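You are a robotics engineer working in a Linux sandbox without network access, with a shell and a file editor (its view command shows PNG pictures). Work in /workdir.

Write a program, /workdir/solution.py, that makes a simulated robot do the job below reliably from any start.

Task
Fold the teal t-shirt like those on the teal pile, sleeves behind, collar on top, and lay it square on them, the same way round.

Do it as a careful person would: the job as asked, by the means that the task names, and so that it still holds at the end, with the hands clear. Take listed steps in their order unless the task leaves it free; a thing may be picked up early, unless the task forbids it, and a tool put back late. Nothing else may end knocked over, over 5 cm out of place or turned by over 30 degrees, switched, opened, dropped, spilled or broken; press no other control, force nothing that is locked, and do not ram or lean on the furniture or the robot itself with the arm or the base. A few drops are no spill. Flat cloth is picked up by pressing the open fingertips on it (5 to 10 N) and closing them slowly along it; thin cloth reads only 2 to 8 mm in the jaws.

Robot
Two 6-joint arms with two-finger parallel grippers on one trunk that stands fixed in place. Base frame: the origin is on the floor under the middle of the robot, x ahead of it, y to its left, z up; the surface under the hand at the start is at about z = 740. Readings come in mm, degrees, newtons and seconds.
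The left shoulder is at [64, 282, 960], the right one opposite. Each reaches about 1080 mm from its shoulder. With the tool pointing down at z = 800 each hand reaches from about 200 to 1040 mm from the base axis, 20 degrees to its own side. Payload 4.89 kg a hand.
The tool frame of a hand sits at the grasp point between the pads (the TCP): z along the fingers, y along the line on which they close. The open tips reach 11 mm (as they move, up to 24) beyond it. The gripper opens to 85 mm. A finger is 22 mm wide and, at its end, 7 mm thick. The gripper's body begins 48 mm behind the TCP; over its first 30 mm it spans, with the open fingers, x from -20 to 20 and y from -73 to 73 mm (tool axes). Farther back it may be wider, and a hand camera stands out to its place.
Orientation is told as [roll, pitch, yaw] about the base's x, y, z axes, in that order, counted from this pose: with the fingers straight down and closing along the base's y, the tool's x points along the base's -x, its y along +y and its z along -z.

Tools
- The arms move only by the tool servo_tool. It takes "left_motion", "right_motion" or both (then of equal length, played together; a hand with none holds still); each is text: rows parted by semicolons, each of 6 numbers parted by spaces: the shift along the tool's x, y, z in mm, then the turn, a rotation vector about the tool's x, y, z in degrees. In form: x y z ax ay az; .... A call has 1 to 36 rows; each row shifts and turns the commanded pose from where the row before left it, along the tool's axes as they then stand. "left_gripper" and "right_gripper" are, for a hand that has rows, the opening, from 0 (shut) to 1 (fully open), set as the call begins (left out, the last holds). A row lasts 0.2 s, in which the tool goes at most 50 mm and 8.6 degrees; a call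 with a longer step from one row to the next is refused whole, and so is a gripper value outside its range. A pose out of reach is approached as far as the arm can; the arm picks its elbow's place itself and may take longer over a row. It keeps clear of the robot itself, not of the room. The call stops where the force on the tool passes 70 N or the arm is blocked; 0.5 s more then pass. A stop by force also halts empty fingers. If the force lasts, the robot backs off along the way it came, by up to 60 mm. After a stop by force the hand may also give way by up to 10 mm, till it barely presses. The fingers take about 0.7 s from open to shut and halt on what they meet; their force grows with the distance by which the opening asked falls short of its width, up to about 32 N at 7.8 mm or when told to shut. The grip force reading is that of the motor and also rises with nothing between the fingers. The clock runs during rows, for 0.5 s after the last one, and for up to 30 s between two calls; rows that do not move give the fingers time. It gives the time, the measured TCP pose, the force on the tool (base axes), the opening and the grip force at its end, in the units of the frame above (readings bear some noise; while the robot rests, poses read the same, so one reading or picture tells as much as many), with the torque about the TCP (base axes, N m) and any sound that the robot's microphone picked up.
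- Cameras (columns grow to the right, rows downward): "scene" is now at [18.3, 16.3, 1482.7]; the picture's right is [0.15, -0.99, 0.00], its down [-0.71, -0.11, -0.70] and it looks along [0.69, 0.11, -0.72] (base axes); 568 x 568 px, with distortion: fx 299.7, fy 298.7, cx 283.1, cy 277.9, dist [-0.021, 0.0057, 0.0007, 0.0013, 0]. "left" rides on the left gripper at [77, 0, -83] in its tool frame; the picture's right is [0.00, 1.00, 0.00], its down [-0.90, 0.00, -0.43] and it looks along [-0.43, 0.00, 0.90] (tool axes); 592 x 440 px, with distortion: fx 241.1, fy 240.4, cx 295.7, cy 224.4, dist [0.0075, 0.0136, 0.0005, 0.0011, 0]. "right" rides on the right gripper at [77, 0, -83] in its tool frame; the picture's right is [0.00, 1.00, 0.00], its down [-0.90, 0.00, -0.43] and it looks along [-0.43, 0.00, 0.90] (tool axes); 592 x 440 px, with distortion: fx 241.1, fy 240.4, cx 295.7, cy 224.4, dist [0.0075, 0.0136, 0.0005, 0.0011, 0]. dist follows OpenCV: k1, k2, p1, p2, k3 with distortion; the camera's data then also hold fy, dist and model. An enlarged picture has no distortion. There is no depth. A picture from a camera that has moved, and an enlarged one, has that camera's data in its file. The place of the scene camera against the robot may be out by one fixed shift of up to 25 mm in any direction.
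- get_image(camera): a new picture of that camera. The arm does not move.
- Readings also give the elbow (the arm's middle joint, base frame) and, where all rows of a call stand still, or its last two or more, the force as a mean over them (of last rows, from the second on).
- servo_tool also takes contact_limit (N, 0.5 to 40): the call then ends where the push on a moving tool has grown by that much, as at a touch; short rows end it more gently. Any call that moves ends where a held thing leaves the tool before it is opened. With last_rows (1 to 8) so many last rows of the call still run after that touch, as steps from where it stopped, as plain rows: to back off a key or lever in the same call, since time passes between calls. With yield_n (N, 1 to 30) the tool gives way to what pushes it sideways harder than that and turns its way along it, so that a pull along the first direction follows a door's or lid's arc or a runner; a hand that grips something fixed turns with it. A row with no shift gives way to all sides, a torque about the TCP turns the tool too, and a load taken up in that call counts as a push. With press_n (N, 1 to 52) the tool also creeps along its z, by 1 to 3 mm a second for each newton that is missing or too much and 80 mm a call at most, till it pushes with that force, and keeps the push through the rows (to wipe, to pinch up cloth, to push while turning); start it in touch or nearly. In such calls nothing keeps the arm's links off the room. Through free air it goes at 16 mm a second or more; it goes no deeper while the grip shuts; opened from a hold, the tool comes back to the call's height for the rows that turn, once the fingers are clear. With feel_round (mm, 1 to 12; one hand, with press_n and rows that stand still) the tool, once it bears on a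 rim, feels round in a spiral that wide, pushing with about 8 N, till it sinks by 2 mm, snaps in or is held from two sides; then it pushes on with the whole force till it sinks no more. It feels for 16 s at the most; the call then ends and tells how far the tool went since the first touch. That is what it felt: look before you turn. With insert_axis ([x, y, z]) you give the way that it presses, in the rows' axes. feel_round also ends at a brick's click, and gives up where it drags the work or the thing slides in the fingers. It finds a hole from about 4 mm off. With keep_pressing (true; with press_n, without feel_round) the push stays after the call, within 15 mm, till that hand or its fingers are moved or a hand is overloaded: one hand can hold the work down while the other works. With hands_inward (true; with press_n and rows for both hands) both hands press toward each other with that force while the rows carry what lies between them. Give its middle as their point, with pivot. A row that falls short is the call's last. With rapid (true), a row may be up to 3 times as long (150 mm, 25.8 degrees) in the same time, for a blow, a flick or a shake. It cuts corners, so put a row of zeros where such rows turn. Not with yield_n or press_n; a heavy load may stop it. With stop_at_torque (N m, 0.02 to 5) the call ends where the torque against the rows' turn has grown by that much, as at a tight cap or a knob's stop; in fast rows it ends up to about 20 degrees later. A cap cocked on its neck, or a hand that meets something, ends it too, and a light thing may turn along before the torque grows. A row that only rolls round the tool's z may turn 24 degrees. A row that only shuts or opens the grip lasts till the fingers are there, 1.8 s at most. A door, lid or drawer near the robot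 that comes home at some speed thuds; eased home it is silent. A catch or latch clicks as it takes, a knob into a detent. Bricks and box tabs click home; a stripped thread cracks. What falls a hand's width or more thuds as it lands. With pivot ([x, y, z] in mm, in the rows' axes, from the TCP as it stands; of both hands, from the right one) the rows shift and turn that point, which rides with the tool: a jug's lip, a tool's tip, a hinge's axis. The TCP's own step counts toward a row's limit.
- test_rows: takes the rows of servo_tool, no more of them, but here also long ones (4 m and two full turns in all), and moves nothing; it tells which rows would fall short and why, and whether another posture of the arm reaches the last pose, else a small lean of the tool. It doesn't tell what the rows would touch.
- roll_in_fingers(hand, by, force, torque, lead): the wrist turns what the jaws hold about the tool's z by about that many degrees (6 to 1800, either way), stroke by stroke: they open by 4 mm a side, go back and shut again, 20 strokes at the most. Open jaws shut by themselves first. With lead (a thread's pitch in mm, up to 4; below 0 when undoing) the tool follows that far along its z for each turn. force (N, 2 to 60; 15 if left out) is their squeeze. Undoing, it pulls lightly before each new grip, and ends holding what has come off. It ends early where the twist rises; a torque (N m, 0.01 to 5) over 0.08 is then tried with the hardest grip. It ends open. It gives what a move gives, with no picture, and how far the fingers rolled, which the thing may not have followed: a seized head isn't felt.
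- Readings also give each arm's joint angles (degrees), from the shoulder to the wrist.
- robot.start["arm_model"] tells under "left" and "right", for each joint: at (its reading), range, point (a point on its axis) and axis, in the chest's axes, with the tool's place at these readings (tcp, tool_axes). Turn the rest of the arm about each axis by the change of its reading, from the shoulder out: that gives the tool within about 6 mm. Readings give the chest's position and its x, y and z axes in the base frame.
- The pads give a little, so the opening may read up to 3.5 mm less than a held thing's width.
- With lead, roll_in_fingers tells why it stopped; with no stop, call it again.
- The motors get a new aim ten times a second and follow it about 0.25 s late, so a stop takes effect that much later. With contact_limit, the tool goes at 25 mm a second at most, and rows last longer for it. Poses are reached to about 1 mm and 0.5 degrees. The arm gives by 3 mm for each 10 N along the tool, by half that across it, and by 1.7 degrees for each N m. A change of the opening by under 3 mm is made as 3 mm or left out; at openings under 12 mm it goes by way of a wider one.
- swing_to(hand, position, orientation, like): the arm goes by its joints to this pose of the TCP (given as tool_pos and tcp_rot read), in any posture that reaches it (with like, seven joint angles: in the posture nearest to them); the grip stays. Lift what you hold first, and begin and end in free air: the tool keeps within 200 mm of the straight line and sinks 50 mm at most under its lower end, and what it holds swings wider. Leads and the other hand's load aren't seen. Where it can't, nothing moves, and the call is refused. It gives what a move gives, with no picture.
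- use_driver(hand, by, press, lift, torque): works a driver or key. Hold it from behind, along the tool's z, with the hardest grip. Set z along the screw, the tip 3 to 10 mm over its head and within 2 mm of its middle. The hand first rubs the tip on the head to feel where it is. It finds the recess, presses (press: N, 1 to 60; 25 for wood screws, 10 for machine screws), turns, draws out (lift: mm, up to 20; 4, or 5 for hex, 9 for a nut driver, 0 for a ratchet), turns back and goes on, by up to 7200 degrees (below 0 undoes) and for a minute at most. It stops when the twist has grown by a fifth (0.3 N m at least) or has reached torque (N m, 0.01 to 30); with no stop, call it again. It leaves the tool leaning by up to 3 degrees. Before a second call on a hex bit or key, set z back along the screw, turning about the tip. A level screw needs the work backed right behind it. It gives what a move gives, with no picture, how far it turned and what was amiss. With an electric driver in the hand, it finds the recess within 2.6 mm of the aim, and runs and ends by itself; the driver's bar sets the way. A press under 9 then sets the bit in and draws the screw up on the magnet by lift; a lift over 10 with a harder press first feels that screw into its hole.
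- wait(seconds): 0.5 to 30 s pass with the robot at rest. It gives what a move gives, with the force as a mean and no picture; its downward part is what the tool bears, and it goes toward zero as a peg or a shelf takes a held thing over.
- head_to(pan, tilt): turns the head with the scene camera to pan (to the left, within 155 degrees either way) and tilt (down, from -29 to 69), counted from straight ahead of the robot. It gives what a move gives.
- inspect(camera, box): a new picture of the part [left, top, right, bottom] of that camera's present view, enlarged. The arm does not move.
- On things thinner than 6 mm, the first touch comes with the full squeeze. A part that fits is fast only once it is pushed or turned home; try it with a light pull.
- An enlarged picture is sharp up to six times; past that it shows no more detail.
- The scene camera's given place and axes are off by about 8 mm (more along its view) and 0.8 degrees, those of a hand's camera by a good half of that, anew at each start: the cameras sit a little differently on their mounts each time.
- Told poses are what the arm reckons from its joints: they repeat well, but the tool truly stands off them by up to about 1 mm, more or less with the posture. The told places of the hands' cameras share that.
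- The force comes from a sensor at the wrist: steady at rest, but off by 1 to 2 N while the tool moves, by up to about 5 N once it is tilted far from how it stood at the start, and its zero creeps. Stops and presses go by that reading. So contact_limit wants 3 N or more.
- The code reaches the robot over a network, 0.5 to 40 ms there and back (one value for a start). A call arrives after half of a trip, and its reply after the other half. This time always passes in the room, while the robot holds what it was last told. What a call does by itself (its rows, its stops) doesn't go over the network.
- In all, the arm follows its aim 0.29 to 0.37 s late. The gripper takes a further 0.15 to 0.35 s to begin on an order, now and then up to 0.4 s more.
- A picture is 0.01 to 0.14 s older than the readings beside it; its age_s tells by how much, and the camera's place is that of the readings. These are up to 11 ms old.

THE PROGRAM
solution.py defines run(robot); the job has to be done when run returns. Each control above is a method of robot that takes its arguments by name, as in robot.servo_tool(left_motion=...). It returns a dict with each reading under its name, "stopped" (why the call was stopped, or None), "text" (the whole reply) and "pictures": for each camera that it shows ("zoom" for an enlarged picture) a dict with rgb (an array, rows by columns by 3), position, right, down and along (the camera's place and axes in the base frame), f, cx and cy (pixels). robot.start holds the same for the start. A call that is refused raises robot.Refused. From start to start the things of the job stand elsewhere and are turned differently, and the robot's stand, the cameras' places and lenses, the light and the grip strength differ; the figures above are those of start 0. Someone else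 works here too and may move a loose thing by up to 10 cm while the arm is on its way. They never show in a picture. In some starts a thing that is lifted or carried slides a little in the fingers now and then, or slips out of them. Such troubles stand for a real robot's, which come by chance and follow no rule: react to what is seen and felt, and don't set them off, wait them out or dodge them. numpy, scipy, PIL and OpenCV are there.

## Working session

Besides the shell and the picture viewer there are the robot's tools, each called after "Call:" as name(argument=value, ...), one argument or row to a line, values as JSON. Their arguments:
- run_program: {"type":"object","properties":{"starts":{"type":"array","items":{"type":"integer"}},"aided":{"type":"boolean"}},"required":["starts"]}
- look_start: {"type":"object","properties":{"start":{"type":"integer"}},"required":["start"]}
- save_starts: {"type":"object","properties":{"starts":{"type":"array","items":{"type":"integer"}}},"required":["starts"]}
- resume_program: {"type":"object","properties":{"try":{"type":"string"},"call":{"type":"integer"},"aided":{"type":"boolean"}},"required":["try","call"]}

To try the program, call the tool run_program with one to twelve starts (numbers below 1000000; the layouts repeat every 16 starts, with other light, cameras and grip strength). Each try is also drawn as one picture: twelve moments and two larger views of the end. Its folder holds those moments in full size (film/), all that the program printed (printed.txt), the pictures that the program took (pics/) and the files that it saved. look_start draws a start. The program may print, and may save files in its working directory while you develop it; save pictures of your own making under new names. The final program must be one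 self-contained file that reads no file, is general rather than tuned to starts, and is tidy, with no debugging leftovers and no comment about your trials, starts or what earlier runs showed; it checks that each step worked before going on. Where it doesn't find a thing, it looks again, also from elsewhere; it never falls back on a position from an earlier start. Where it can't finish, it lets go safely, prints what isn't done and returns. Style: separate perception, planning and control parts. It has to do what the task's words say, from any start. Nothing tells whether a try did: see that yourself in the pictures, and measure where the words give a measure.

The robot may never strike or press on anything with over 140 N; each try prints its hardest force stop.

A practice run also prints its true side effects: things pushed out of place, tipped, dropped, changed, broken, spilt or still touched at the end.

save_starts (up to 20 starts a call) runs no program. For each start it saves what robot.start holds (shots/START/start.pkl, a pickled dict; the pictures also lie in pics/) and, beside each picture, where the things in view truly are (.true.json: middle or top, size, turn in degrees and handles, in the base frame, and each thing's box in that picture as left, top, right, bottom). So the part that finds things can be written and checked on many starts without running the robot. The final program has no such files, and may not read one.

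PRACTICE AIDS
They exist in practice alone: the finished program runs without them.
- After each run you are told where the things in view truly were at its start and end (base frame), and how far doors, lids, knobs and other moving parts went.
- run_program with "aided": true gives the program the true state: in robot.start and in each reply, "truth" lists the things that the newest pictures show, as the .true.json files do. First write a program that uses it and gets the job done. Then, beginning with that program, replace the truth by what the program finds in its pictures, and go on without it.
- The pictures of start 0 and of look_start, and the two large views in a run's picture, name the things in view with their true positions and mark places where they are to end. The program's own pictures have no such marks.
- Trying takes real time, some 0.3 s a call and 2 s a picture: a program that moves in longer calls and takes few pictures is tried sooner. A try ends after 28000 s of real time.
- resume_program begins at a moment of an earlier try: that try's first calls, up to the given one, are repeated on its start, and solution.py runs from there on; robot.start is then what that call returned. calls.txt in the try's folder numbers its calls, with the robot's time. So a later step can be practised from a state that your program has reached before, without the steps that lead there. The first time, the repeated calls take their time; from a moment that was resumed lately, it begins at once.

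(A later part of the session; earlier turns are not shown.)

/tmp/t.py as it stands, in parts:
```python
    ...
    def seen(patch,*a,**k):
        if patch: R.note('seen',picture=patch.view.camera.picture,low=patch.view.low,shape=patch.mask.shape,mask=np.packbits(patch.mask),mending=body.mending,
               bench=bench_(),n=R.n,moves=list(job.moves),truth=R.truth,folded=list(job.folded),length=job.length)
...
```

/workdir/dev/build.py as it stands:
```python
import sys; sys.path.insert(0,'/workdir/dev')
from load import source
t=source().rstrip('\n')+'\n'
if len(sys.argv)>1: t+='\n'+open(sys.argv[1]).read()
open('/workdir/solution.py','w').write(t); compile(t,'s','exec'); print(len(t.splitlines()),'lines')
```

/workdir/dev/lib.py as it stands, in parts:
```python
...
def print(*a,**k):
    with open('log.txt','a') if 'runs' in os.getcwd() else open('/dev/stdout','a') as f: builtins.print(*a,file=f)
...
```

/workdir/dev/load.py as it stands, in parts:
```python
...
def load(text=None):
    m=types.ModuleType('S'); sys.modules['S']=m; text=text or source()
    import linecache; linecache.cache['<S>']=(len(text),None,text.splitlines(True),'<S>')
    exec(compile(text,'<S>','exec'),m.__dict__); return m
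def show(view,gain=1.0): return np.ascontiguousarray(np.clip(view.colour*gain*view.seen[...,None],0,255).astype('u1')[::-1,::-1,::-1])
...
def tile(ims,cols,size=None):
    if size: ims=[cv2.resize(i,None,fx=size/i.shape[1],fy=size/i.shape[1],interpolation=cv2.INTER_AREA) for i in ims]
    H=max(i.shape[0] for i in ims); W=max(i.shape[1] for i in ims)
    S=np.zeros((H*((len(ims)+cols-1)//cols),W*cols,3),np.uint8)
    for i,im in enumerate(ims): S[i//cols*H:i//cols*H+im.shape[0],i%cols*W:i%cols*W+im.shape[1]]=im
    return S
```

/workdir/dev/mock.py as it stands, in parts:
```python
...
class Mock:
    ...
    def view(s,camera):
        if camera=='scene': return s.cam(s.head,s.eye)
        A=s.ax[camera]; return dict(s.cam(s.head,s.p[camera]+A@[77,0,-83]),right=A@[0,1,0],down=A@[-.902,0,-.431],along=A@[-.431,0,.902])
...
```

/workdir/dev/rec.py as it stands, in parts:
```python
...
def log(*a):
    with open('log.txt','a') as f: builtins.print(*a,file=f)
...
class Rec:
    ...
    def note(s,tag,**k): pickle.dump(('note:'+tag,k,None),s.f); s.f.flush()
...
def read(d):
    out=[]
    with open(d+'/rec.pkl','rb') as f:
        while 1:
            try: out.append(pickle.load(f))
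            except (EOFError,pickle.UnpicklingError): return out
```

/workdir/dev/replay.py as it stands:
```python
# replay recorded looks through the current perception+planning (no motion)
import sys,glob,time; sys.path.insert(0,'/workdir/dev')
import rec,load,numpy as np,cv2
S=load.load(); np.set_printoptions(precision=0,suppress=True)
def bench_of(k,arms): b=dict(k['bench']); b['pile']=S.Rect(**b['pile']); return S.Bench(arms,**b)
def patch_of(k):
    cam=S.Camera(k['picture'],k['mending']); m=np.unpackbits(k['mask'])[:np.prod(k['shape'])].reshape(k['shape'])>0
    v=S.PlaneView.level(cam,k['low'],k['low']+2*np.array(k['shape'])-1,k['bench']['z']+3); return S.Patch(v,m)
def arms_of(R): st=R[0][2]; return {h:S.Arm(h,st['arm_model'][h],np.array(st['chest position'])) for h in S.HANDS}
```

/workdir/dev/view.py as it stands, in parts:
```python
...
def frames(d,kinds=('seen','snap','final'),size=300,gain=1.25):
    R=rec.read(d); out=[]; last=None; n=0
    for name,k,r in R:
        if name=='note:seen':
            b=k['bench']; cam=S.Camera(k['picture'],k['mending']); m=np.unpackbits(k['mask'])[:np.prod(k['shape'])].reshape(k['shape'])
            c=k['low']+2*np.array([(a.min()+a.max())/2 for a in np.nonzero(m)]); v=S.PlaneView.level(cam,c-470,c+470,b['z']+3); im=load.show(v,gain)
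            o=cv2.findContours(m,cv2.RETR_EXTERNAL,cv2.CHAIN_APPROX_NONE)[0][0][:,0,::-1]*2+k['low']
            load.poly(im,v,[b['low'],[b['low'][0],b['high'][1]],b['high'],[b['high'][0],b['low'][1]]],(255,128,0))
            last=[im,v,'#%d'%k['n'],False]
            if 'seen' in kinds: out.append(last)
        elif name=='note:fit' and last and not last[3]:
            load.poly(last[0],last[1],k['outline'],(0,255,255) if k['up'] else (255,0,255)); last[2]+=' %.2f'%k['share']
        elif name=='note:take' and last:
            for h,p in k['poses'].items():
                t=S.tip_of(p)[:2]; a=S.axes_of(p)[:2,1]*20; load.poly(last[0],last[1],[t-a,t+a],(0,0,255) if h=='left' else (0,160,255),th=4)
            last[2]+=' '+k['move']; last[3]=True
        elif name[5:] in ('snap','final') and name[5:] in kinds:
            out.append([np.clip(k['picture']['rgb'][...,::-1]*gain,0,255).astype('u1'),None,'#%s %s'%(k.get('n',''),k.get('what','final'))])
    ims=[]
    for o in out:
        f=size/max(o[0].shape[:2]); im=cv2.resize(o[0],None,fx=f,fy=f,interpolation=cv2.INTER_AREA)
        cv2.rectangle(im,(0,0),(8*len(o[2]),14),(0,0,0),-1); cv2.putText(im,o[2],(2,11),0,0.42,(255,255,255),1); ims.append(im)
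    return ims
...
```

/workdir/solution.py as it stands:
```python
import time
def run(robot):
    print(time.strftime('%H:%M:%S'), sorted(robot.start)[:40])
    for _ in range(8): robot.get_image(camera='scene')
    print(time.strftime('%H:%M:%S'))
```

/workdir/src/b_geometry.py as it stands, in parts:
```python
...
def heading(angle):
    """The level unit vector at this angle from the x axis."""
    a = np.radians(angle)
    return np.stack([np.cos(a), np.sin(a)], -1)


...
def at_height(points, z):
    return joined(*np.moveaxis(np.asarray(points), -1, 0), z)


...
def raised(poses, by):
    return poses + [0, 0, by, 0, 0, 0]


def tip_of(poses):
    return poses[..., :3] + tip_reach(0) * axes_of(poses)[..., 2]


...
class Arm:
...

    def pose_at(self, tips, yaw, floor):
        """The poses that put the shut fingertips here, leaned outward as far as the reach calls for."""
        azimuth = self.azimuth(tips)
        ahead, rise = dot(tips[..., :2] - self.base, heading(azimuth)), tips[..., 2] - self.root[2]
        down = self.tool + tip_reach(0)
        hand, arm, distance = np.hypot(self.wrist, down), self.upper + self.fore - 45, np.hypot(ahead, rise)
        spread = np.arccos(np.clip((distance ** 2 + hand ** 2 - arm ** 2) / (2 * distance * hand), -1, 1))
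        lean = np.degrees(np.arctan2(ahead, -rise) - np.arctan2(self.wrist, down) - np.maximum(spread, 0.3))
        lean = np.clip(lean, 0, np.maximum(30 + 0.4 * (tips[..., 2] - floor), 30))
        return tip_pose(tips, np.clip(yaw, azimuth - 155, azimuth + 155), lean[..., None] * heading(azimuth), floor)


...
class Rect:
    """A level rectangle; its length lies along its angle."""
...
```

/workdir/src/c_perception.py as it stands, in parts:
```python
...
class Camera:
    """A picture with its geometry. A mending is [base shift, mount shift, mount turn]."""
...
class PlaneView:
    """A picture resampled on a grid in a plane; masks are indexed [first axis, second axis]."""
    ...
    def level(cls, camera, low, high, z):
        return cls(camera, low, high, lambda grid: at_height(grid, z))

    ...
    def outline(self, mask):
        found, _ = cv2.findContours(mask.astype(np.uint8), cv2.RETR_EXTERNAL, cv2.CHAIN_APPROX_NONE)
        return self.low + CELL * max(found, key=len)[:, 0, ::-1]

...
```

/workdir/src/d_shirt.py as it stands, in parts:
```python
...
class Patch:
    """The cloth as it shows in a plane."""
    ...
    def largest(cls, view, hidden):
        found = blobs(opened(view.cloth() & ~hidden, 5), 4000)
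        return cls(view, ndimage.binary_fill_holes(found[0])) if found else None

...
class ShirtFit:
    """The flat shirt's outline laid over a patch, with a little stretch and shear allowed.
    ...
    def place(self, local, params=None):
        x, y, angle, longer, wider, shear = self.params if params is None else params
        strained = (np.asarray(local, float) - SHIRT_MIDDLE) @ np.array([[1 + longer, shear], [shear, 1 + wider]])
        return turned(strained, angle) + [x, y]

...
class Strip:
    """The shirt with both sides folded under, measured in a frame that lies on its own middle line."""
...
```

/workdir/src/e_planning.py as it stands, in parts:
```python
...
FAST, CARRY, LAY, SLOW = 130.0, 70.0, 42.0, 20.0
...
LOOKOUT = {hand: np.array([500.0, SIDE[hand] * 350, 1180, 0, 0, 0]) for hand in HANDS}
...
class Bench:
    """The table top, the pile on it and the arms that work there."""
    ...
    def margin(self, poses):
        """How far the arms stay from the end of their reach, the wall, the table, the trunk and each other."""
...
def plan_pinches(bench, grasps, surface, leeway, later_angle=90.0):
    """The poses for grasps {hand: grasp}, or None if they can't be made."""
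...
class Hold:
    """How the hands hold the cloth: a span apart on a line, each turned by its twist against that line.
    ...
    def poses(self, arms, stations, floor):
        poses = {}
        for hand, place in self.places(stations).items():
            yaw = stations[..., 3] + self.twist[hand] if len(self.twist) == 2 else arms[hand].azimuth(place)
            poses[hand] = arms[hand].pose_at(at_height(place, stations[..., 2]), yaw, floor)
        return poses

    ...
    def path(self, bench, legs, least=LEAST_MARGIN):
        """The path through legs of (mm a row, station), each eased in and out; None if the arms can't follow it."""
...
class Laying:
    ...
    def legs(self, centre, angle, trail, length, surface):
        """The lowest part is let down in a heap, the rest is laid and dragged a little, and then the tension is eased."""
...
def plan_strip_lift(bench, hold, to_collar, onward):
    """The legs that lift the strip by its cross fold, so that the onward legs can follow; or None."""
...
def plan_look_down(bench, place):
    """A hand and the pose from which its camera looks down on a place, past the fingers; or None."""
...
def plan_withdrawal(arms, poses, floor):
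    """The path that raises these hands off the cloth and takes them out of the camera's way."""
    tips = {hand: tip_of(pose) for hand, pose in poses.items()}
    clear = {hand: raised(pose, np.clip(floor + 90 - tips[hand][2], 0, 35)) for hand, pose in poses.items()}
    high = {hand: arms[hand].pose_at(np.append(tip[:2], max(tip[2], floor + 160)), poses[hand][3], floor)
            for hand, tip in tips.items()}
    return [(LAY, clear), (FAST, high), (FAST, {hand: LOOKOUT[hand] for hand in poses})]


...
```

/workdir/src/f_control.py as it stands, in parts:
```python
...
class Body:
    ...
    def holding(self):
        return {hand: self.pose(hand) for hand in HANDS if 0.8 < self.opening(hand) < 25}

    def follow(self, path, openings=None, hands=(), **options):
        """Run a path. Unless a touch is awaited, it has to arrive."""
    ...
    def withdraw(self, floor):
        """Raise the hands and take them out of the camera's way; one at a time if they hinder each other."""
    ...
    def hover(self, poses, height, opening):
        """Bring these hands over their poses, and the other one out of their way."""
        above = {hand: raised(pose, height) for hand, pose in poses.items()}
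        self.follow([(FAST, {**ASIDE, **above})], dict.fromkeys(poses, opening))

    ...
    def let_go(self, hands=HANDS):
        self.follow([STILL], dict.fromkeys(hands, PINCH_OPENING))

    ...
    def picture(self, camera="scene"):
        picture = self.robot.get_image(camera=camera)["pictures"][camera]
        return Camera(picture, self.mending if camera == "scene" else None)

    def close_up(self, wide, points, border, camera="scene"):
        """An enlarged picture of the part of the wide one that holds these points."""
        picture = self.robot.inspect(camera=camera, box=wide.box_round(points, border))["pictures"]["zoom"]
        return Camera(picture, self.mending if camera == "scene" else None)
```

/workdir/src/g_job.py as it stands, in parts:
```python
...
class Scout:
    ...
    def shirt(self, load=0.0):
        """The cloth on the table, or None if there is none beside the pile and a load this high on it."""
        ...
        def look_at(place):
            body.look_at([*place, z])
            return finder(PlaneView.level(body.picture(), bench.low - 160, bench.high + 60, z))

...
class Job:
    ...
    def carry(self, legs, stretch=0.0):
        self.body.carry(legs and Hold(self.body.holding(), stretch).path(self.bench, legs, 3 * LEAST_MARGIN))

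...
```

```bash
cd /workdir; ls runs | cut -c1-3 | uniq -c | tr '\n' ' '; echo; for r in 002 003 004 005 008 010; do f=$(ls -d runs/${r}_* | head -1); python3 - <<EOF
import re,os
p='$f/log.txt'
if os.path.exists(p):
    L=[re.match(r'#\d+ servo (\d+)/(\d+) t=([\d.]+)',l) for l in open(p)]; L=[[float(x) for x in m.groups()] for m in L if m]
    r=[b[0]/(b[2]-a[2]) for a,b in zip(L,L[1:]) if b[0]>30]
    print('$f',len(r),sorted(round(x) for x in r))
EOF
done; grep -v "^#" runs/010_start35/log.txt | head -12; grep "^#" runs/010_start35/log.txt | sed -n 41,66p | cut -c1-150
```

```text
      1 002       1 003       2 004      12 005      12 007      12 008      12 009      12 010       1 011       1 012 
runs/008_start16 30 [9, 9, 10, 10, 10, 11, 11, 11, 12, 12, 12, 12, 12, 12, 13, 13, 13, 14, 14, 15, 15, 16, 16, 16, 19, 19, 20, 20, 21, 21]
runs/010_start32 28 [11, 12, 12, 13, 13, 13, 14, 14, 14, 15, 15, 15, 15, 16, 16, 17, 17, 17, 17, 18, 19, 28, 29, 33, 39, 42, 43, 50]
PILE [ 707. -568.] [ -2.7 355.4 276.9 778.4 739.5]
PILE [ 708. -568.] [ -2.7 355.5 277.1 778.4 739.5]
FIT share 0.17 up 0 area 54 [615.02, -37.5, 132.04, -0.06, -0.09, -0.06]
MOVE one corner
PILE [ 708. -568.] [ -2.8 355.6 277.1 778.4 739.5]
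MOVE one corner
TROUBLE the fingers caught no cloth
PILE [ 707. -568.] [ -2.7 354.9 277.  778.4 739.5]
MOVE one corner
TROUBLE the fingers caught no cloth
PILE [ 706. -568.] [ -2.4 355.8 277.  778.4 739.5]
MOVE one corner
#41 get_i 2/99 t=
#42 inspe 2/101 t=
#43 head_ 3/104 t=48.8
#44 get_i 2/106 t=
#45 inspe 2/108 t=
#46 head_ 2/110 t=50.6
#47 servo 2/112 t=52.1  |L[379,560,1149][0,0,0] F[0.5,0.4,0.2] w0.0 g27 |R[514,-214,868][0,0,84] F[0.9,0.4,0.6] w40.0 g0
#48 servo 40/152 t=53.6  |R[514,-214,769][0,0,84] F[0.2,0.1,2.1] w40.0 g0
#49 servo 66/218 t=55.1 press_n |R[515,-214,767][0,0,84] F[0.1,0.4,4.0] w40.0 g0
#50 servo 72/290 t=56.8  |R[515,-214,768][0,0,84] F[0.5,0.3,7.2] w4.4 g36
#51 servo 165/454 t=60.6  |R[666,13,1538][1,-60,25] F[-1.1,-0.5,-0.9] w3.6 g36
#52 servo 19/473 t=61.7  |R[666,13,1538][1,-60,25] F[-1.0,-0.7,-1.6] w3.6 g36
#53 get_i 2/475 t=
#54 servo 154/629 t=68.3  |R[479,420,774][0,-14,55] F[-0.8,-0.4,2.7] w3.2 g36
#55 servo 43/672 t=69.8  |L[379,560,1149][0,0,0] F[-0.4,0.1,0.2] w40.0 g0 |R[479,420,774][0,-14,55] F[-0.1,-0.2,1.4] w40.4 g0
#56 servo 20/691 t=73.3  |L[500,351,1180][0,0,0] F[-0.4,0.5,0.1] w40.0 g0 |R[499,-350,1179][0,0,0] F[0.2,-0.2,0.6] w40.4 g0
#57 head_ 1/693 t=74.8
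#58 get_i 2/694 t=
#59 inspe 1/695 t=
#60 head_ 1/697 t=76.5
#61 get_i 1/698 t=
#62 head_ 2/700 t=78.3
#63 get_i 1/701 t=
#64 head_ 2/703 t=80.4
#65 get_i 1/704 t=
#66 head_ 1/706 t=82.0
```

```bash
cd /workdir; python3 - <<'EOF'
import sys; sys.path.insert(0,'/workdir/dev')
import view,load,cv2
ims=[]
for d,s in (('35',slice(0,4)),('42',slice(0,24)),('46',slice(0,14))):
    f=view.frames('/workdir/runs/010_start'+d,('seen','snap'),225); ims+=f[s]
cv2.imwrite('/tmp/o.png',load.tile(ims,8))
EOF
```

```text
(no output)
```

View /tmp/o.png

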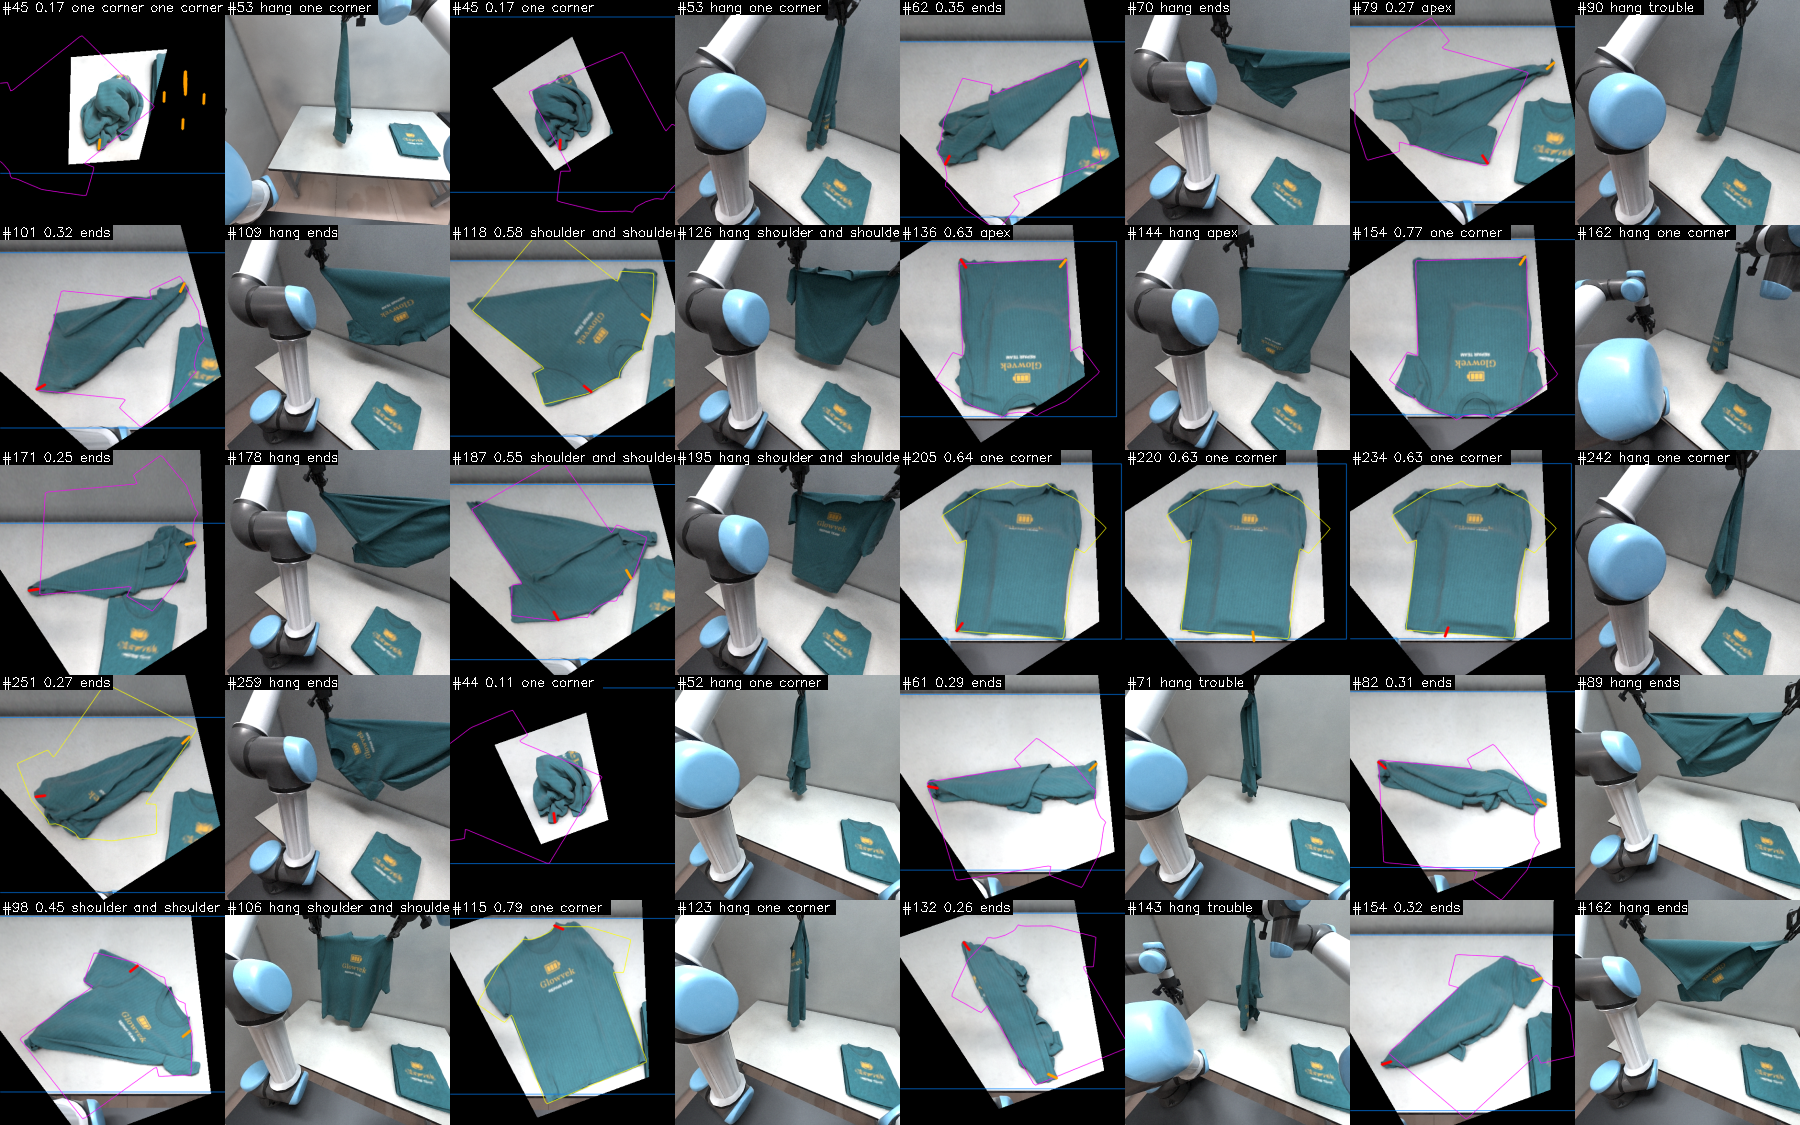

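```bash
cd /workdir
cat > /tmp/q.py <<'EOF'
from replay import *
for d in (32,33,34,36,37,39,40,41):
    R=rec.read('/workdir/runs/010_start%d'%d); arms=arms_of(R)
    k=[k for n,k,r in R if n=='note:seen' and len(k['folded'])==2][0]
    b=bench_of(k,arms); p=patch_of(k); fit=S.ShirtFit(p,k['folded'],b.pile.width); st=S.Strip(fit)
    out=[]
    for x,y,cl in ((-372,78,0),(-372,95,0),(-65,100,0),(-65,100,90),(-65,115,0)):
        g={h:(st.frame.place([x,S.SIDE[h]*y]),st.frame.angle+cl) for h in S.HANDS}
        poses=S.plan_pinches(b,g,b.z+6,15,90); out.append('%.0f'%b.margin(poses) if poses else '-')
    print(d,k['n'],'collar',st.frame.centre,'%.0f'%st.frame.angle,'len %.0f'%(st.high[0]-st.low[0]),'hw',st.half_widths.mean(0)[::4],'pile',b.pile.centre,b.low,b.high,out)
EOF
cd dev; OMP_NUM_THREADS=1 python3 -c "exec(open('/tmp/q.py').read())"
```

```text
32 169 collar [ 631. -317.] -80 len 705 hw [150. 155. 155. 149. 148.] pile [ 562. -486.] [ 290. -762.] [1026.  676.] ['21', '16', '9', '23', '30']
33 150 collar [756. 617.] 81 len 682 hw [144. 140. 142. 142. 148.] pile [ 573. -436.] [ 240. -760.] [974. 724.] ['8', '5', '-', '-', '-']
34 134 collar [ 922. -316.] -63 len 700 hw [145. 148. 150. 157. 154.] pile [ 755. -585.] [ 444. -908.] [1170.  572.] ['17', '16', '-', '-', '-']
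36 198 collar [810. 423.] 73 len 685 hw [152. 147. 147. 147. 144.] pile [ 712. -519.] [ 392. -934.] [1124.  524.] ['21', '16', '-', '-', '-']
37 164 collar [972. 379.] 60 len 691 hw [132. 134. 137. 136. 144.] pile [ 819. -521.] [  492. -1012.] [1228.  476.] ['19', '18', '-', '-', '-']
39 134 collar [ 903. -127.] -58 len 700 hw [136. 144. 138. 136. 136.] pile [ 718. -486.] [ 392. -812.] [1124.  674.] ['21', '16', '11', '26', '2']
40 215 collar [ 629. -158.] -89 len 695 hw [151. 149. 150. 152. 154.] pile [ 703. -551.] [ 444. -860.] [1172.  624.] ['21', '36', '26', '16', '12']
41 134 collar [515. 722.] 89 len 691 hw [158. 154. 156. 153. 151.] pile [ 475. -149.] [ 100. -614.] [924. 874.] ['1', '5', '-', '-', '-']
```

```bash
cd /workdir; cat > dev/exp.py <<'EOF'

import sys as _sys; _sys.path.insert(0,'/workdir/dev')
import rec as _rec, traceback as _tb
class Lab:
    """state of an earlier try, for resumed experiments"""
    def __init__(s,robot,run,call):
        old=_rec.read('/workdir/runs/'+run); st=dict(old[0][2]); st.update({k:v for k,v in robot.start.items() if k not in('pictures','arm_model')})
        s.R=R=_rec.Rec(robot); R.start=st; s.job=job=Job(R); s.body=body=job.body; s.scout=job.scout
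        k=[k for n,k,r in old if n=='note:seen' and k['n']>call][0]
        b=dict(k['bench']); b['pile']=Rect(**b['pile']); s.bench=job.scout.bench=Bench(body.arms,**b); body.mending=k['mending']
        m=np.unpackbits(k['mask'])[:np.prod(k['shape'])].reshape(k['shape'])>0
        s.patch=Patch(PlaneView.level(Camera(k['picture'],k['mending']),k['low'],k['low']+2*np.array(k['shape'])-1,s.bench.z+3),m)
        job.folded=k['folded']; job.moves=list(k['moves']); s.fit=ShirtFit(s.patch,k['folded'],s.bench.pile.width)
    def snap(s,tag,drop=None,border=50):
        body=s.body; pts=np.array([tip_of(p) for p in body.holding().values()]); low=pts-[0,0,drop or 0]; low[:,2]=np.maximum(low[:,2],740); pts=np.vstack([pts,low])
        s.R.note('snap',what=tag,picture=body.close_up(body.picture(),pts,border).picture,n=s.R.n)
    def hands(s,tag):
        for h in HANDS: s.R.note('snap',what=tag+h[0],picture=s.body.picture(h).picture,n=s.R.n)
    def top(s,place):
        body=s.body; hand,pose=plan_look_down(s.bench,np.array(place)); body.hover({hand:pose},0,85); body.follow([STILL],hands=[hand])
        cam=body.picture(hand); s.R.note('top',picture=cam.picture,place=np.array(place),z=s.bench.z+12,n=s.R.n,truth=s.R.truth)
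    def look(s):
        p=s.scout.shirt(); s.R.note('snap',what='seen',picture=p.view.camera.picture,n=s.R.n); return p
    def pinch(s,grasps,opening,press=8,leeway=15,later=90,surface=6):
        global PINCH_OPENING,PRESS
        PINCH_OPENING,PRESS=opening,press
        poses=plan_pinches(s.bench,grasps,s.bench.z+surface,leeway,later); s.body.hover(poses,HOVER,opening); s.body.pinch(poses)
    def go(s,legs,stretch=0.0):
        s.body.carry(Hold(s.body.holding(),stretch).path(s.bench,legs,-40))
def run(robot):
    try: experiment(Lab(robot,*STATE))
    except Exception: _rec.log(_tb.format_exc())
EOF
cat > dev/xview.py <<'EOF'
# xview.py run_dirs [size] : snaps and metric top views of experiments
import sys; sys.path.insert(0,'/workdir/dev')
import rec,load,numpy as np,cv2
S=load.load(); size=int(sys.argv[2]) if len(sys.argv)>2 else 360; ims=[]
for d in sys.argv[1].split(','):
    for name,k,r in rec.read('/workdir/runs/'+d):
        if name=='note:snap': im=np.clip(k['picture']['rgb'][...,::-1]*1.25,0,255).astype('u1'); t=k['what']
        elif name=='note:top':
            v=S.PlaneView.level(S.Camera(k['picture']),k['place']-300,k['place']+300,k['z']); im=load.show(v,1.2); p=S.Patch.largest(v,np.zeros(v.seen.shape,bool))
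            r=cv2.minAreaRect(p.outline.astype('f4')); t='%.0fx%.0f fill %.2f'%(*r[1],p.area/r[1][0]/r[1][1]); im=cv2.resize(im,None,fx=2,fy=2,interpolation=cv2.INTER_CUBIC)
        else: continue
        f=size/max(im.shape[:2]); im=cv2.resize(im,None,fx=f,fy=f,interpolation=cv2.INTER_AREA)
        cv2.rectangle(im,(0,0),(8*len(t),14),(0,0,0),-1); cv2.putText(im,t,(2,11),0,0.42,(255,255,255),1); ims.append(im)
cv2.imwrite('/tmp/o.png',load.tile(ims,min(len(ims),1820//size)))
EOF
cat > /tmp/e1.py <<'EOF'
STATE=('010_start39',128)
def crease(lab,y,opening,press=8):
    body,bench=lab.body,lab.bench; st=Strip(lab.fit)
    body.look_at([700,50,900])
    lab.pinch({h:(st.frame.place([-378,SIDE[h]*y]),st.frame.angle) for h in HANDS},opening,press)
    hold=Hold(body.holding(),4); s=hold.station
    lab.go([(LAY,s+[0,0,70,0,0])],4); lab.snap('lifted',70); lab.hands('lifted')
    hold=Hold(body.holding()); top=s+[*(0.5*370*heading(st.frame.angle)),0,0,0]; top[2]=bench.z+430
    centre=np.array([520.,60]); legs=STACKING.legs(centre,90.,heading(0),365,bench.z)
    lab.go([(LAY,top),legs[0]]); body.follow([STILL]*2,hands=HANDS); lab.snap('hang',380)
    lab.go(legs[1:3]); lab.snap('down',0,90)
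    body.let_go(); body.withdraw(bench.z); p=lab.look(); lab.top(p.centre)
def experiment(lab): crease(lab,80,70)
EOF
cat dev/exp.py /tmp/e1.py > /tmp/t.py; python3 dev/build.py /tmp/t.py
cat > dev/mockexp.py <<'EOF'
# dry run of an experiment on the mock (flat strip stand-in), for crashes and reach only
import sys,os; sys.path.insert(0,'/workdir/dev')
import load,mock,rec,numpy as np
S=load.load(open('/workdir/solution.py').read()); no=int(S.STATE[0].split('start')[1]); d=f'/tmp/m_start{no}'; os.system(f'rm -rf {d}; mkdir {d}'); os.chdir(d)
M=mock.Mock(S,no%16); lab=S.Lab(M,*S.STATE); q=M.c.rest.copy()
for side in lab.job.folded: q[:,1]=np.where(side*q[:,1]>140,side*280-q[:,1],q[:,1])
M.c.x=S.at_height(lab.fit.place(q),742); M.c.v*=0; M.awake=False; M.pile=S.Rect(lab.bench.pile.centre.copy(),lab.bench.pile.angle,364,281); M.tick=lambda t,f=M.tick:f(t)
S.experiment(lab); print(M.warn[:3],M.clock)
EOF
OMP_NUM_THREADS=1 python3 dev/mockexp.py; cut -c1-150 /tmp/m_start39/log.txt | grep servo
```

```text
1837 lines
#2 servo 0/0 t=2.9  |L[770,236,862][0,0,32] F[0,0,0] w70.0 g0 |R[627,146,865][0,-32,32] F[0,0,0] w70.0 g0
#3 servo 0/0 t=4.2  |L[770,236,762][0,0,32] F[0,0,7] w70.0 g0 |R[627,146,765][0,-32,32] F[0,0,7] w70.0 g0
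#4 servo 0/1 t=6.5  |L[770,236,762][0,0,32] F[0,0,7] w4.0 g0 |R[627,146,765][0,-32,32] F[0,0,7] w4.0 g0
#5 servo 0/1 t=7.8  |L[772,237,836][0,0,32] F[0,0,0] w4.0 g0 |R[636,152,836][0,0,32] F[0,0,0] w4.0 g0Traceback (most recent call last):
  File "/workdir/dev/mockexp.py", line 8, in <module>
    S.experiment(lab); print(M.warn[:3],M.clock)
    ~~~~~~~~~~~~^^^^^
  File "<S>", line 1837, in experiment
    def experiment(lab): crease(lab,80,70)
                         ~~~~~~^^^^^^^^^^^
  File "<S>", line 1834, in crease
    lab.go([(LAY,top),legs[0]]); body.follow([STILL]*2,hands=HANDS); lab.snap('hang',380)
    ~~~~~~^^^^^^^^^^^^^^^^^^^^^
  File "<S>", line 1821, in go
    s.body.carry(Hold(s.body.holding(),stretch).path(s.bench,legs,-40))
    ~~~~~~~~~~~~^^^^^^^^^^^^^^^^^^^^^^^^^^^^^^^^^^^^^^^^^^^^^^^^^^^^^^^
  File "<S>", line 1353, in carry
    raise Trouble("no way to carry the shirt")
S.Trouble: no way to carry the shirt
```

```bash
cd /workdir; python3 - <<'EOF'
import re
p='src/b_geometry.py'; s=open(p).read()
s=s.replace('''    def pose_at(self, tips, yaw, floor):
        """The poses that put the shut fingertips here, leaned outward as far as the reach calls for."""''','''    def pose_at(self, tips, yaw, floor, extra_lean=0.0):
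        """The poses that put the shut fingertips here, leaned outward as far as the reach calls for."""''')
s=s.replace("lean[..., None] * heading(azimuth), floor)","lean[..., None] * heading(azimuth) + extra_lean, floor)")
open(p,'w').write(s)
p='src/e_planning.py'; s=open(p).read()
s=s.replace('''            poses[hand] = arms[hand].pose_at(at_height(place, stations[..., 2]), yaw, floor)
''','''            inward = -SIDE[hand] * np.clip((290 - self.span) / 7, 0, 20) * (len(self.twist) - 1) * heading(stations[..., 3])
            poses[hand] = arms[hand].pose_at(at_height(place, stations[..., 2]), yaw, floor, inward)
''')
open(p,'w').write(s)
EOF
cat dev/exp.py /tmp/e1.py > /tmp/t.py; python3 dev/build.py /tmp/t.py; OMP_NUM_THREADS=1 python3 dev/mockexp.py; cut -c1-150 /tmp/m_start39/log.txt | grep servo
```

```text
1838 lines
['t=9 margin -30 [[840, 140, 1066, 32, -11, -11], [693, 47, 1066, 32, 16, 10]]', 't=9 margin -30 [[849, 121, 1113, 32, -4, -12], [705, 26, 1112, 32, 19, 11]]', 't=9 margin -30 [[857, 106, 1149, 32, 2, -14], [713, 10, 1147, 32, 22, 13]]'] 24.29999999999957
#2 servo 0/0 t=2.9  |L[770,236,862][0,0,32] F[0,0,0] w70.0 g0 |R[627,146,865][0,-32,32] F[0,0,0] w70.0 g0
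#3 servo 0/0 t=4.2  |L[770,236,762][0,0,32] F[0,0,7] w70.0 g0 |R[627,146,765][0,-32,32] F[0,0,7] w70.0 g0
#4 servo 0/1 t=6.5  |L[770,236,762][0,0,32] F[0,0,7] w4.0 g0 |R[627,146,765][0,-32,32] F[0,0,7] w4.0 g0
#5 servo 0/1 t=7.6  |L[778,241,834][0,19,32] F[0,0,0] w4.0 g0 |R[630,148,834][0,-19,32] F[0,0,0] w4.0 g0
#10 servo 1/2 t=11.7  |L[899,149,1174][-29,22,84] F[0,0,0] w4.0 g0 |R[897,-31,1171][-39,-27,100] F[0,0,0] w4.0 g0
#11 servo 0/2 t=12.6  |L[899,149,1174][-29,22,84] F[0,0,0] w4.0 g0 |R[897,-31,1171][-39,-27,100] F[0,0,0] w4.0 g0
#14 servo 1/3 t=17.7  |L[520,148,773][0,19,90] F[0,0,7] w4.0 g0 |R[520,-28,773][0,-19,90] F[0,0,7] w4.0 g0
#17 servo 0/3 t=18.4  |L[520,148,773][0,19,90] F[0,0,0] w70.0 g0 |R[520,-28,773][0,-19,90] F[0,0,0] w70.0 g0
#18 servo 0/3 t=20.3  |L[500,350,1180][0,0,0] F[0,0,0] w70.0 g0 |R[500,-350,1180][0,0,0] F[0,0,0] w70.0 g0
#22 servo 0/3 t=23.6  |L[622,40,1220][0,13,-170] F[0,0,0] w85.0 g0 |R[380,-560,1150][0,0,0] F[0,0,0] w70.0 g0
#23 servo 0/3 t=24.3  |L[622,40,1220][0,13,-170] F[0,0,0] w85.0 g0
```

```bash
cd /workdir; python3 - <<'EOF'
s=open('/tmp/e1.py').read()
s=s.replace("lab.go([(LAY,top),legs[0]])","lab.go(plan_strip_lift(bench,hold,heading(st.frame.angle),legs)+legs[:1])").replace("lab.go([(LAY,s+[0,0,70,0,0])],4)","body.follow([(LAY,{h:raised(p,70) for h,p in body.holding().items()})])")
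open('/tmp/e1.py','w').write(s)
EOF
cat dev/exp.py /tmp/e1.py > /tmp/t.py; python3 dev/build.py /tmp/t.py; OMP_NUM_THREADS=1 python3 dev/mockexp.py; cut -c1-150 /tmp/m_start39/log.txt | grep servo | sed -n 4,8p
```

```text
1838 lines
['t=19 margin -42 [[520, 138, 924, 90, 0, 0], [520, -18, 924, 90, 0, 0]]'] 24.099999999999575
#5 servo 0/1 t=7.4  |L[770,236,832][0,0,32] F[0,0,0] w4.0 g0 |R[627,146,835][0,-32,32] F[0,0,0] w4.0 g0
#10 servo 1/2 t=11.7  |L[899,147,1174][-30,23,84] F[0,0,0] w4.0 g0 |R[897,-29,1171][-39,-28,100] F[0,0,0] w4.0 g0
#11 servo 0/2 t=12.6  |L[899,147,1174][-30,23,84] F[0,0,0] w4.0 g0 |R[897,-29,1171][-39,-28,100] F[0,0,0] w4.0 g0
#14 servo 1/3 t=17.7  |L[520,146,772][0,19,90] F[0,0,7] w4.0 g0 |R[520,-26,772][0,-19,90] F[0,0,7] w4.0 g0
#17 servo 0/3 t=18.4  |L[520,146,772][0,19,90] F[0,0,0] w70.0 g0 |R[520,-26,772][0,-19,90] F[0,0,0] w70.0 g0
```

```bash
cd /workdir; python3 - <<'EOF'
p='src/e_planning.py'; s=open(p).read()
old=s[s.index("    high = {hand: arms[hand].pose_at(np.append(tip[:2]"):s.index("    return [(LAY, clear), (FAST, high)")]
s=s.replace(old,'''    high = {hand: arms[hand].pose_at(np.append(tip[:2] + 0.2 * (LOOKOUT[hand] - poses[hand])[:2], max(tip[2], floor + 160)),
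                                     poses[hand][3], floor, poses[hand][4:] / 2) for hand, tip in tips.items()}
''')
open(p,'w').write(s)
EOF
cat dev/exp.py /tmp/e1.py > /tmp/t.py; python3 dev/build.py /tmp/t.py; OMP_NUM_THREADS=1 python3 dev/mockexp.py
```

```text
1838 lines
[] 24.29999999999957
```

Call:
resume_program(
  try="010_start39",
  call=128,
  aided=true,
)

```text
start 39: the program ran to its end; ended at 220 s after 25 calls; force stops 0; side effects: none; picture: runs/013_start39/film.png
truly, at the start (base frame, mm): teal t-shirt middle [690.0, 13.0, 781.0], its own corners (two of the hem, then the upper outer ends) [[550.0, 43.0, 742.0], [688.0, 31.0, 741.0], [612.0, -72.0, 743.0], [613.0, 84.0, 741.0]], the middle of its top edge [830.0, 18.0, 749.0], 13% lying open; folded teal t-shirt middle [721.0, -487.0, 769.0], turned -92.0 degrees; folded teal t-shirt middle [726.0, -486.0, 749.0], turned -94.0 degrees
truly, at the end (base frame, mm): teal t-shirt middle [651.0, 42.0, 755.0], its own corners (two of the hem, then the upper outer ends) [[748.0, 94.0, 758.0], [753.0, -45.0, 742.0], [747.0, 36.0, 751.0], [706.0, 77.0, 760.0]], the middle of its top edge [852.0, 39.0, 742.0], 31% lying open
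```

```bash
cd /workdir; d=$(ls runs | tail -1); grep -v "get_i\|inspe" runs/$d/log.txt | cut -c1-190; python3 dev/xview.py $d 450
```

```text
#1 head_ 1/2 t=183.7
#2 servo 2/4 t=186.4  |L[769,235,861][0,0,32] F[-0.6,-0.2,0.4] w70.4 g0 |R[629,146,865][0,-32,32] F[-1.7,-0.6,0.5] w70.4 g0
#3 servo 7/11 t=187.9  |L[770,236,763][0,0,32] F[-1.0,0.2,1.0] w70.4 g0 |R[628,147,767][0,-32,32] F[-1.1,0.5,2.7] w70.4 g0
#4 servo 12/23 t=189.3 press_n |L[770,235,760][0,0,32] F[-1.0,-0.2,4.1] w71.3 g1 |R[629,147,765][0,-32,32] F[-2.0,0.6,5.5] w70.8 g2
#5 servo 43/66 t=193.4  |L[772,235,768][-1,0,32] F[0.2,-2.3,16.3] w7.3 g14 |R[629,148,771][0,-33,32] F[-2.2,0.0,12.6] w10.3 g19
#6 servo 20/86 t=194.6  |L[770,235,826][0,0,32] F[-0.3,0.0,-0.9] w6.4 g12 |R[629,148,833][0,-32,32] F[-1.5,-0.6,-0.6] w9.7 g18
#11 servo 68/164 t=200.3  |L[900,145,1174][-30,23,84] F[-0.2,0.0,-2.3] w5.9 g11 |R[896,-27,1171][-40,-28,100] F[-2.2,-0.6,0.4] w8.8 g16
#12 servo 7/171 t=201.4  |L[900,145,1174][-30,23,84] F[-0.3,-0.1,-2.2] w5.9 g12 |R[896,-27,1171][-40,-28,100] F[-2.1,-0.6,0.5] w8.8 g16
#15 servo 55/230 t=206.7  |L[520,144,773][0,20,91] F[0.6,-0.3,2.3] w5.9 g11 |R[521,-27,778][-1,-20,91] F[2.9,-0.6,12.3] w9.7 g16
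#18 servo 30/265 t=210.0  |L[519,143,772][0,20,91] F[-0.5,-0.1,0.3] w70.8 g0 |R[522,-26,782][-1,-20,91] F[-0.6,-0.8,1.0] w70.0 g0
#19 servo 9/274 t=212.9  |L[500,349,1180][0,0,0] F[-0.9,0.0,-0.4] w70.8 g0 |R[503,-347,1175][-1,0,0] F[0.3,0.2,-0.5] w70.0 g0
#20 head_ 1/276 t=214.1
#23 servo 3/282 t=217.8  |L[625,37,1220][0,13,-170] F[-0.3,-0.6,-0.1] w85.1 g0 |R[380,-561,1150][0,0,0] F[0.4,0.0,0.1] w70.0 g0
#24 servo 2/284 t=219.5  |L[625,36,1220][0,13,-170] F[-0.2,-0.3,-0.3] w85.1 g0
```

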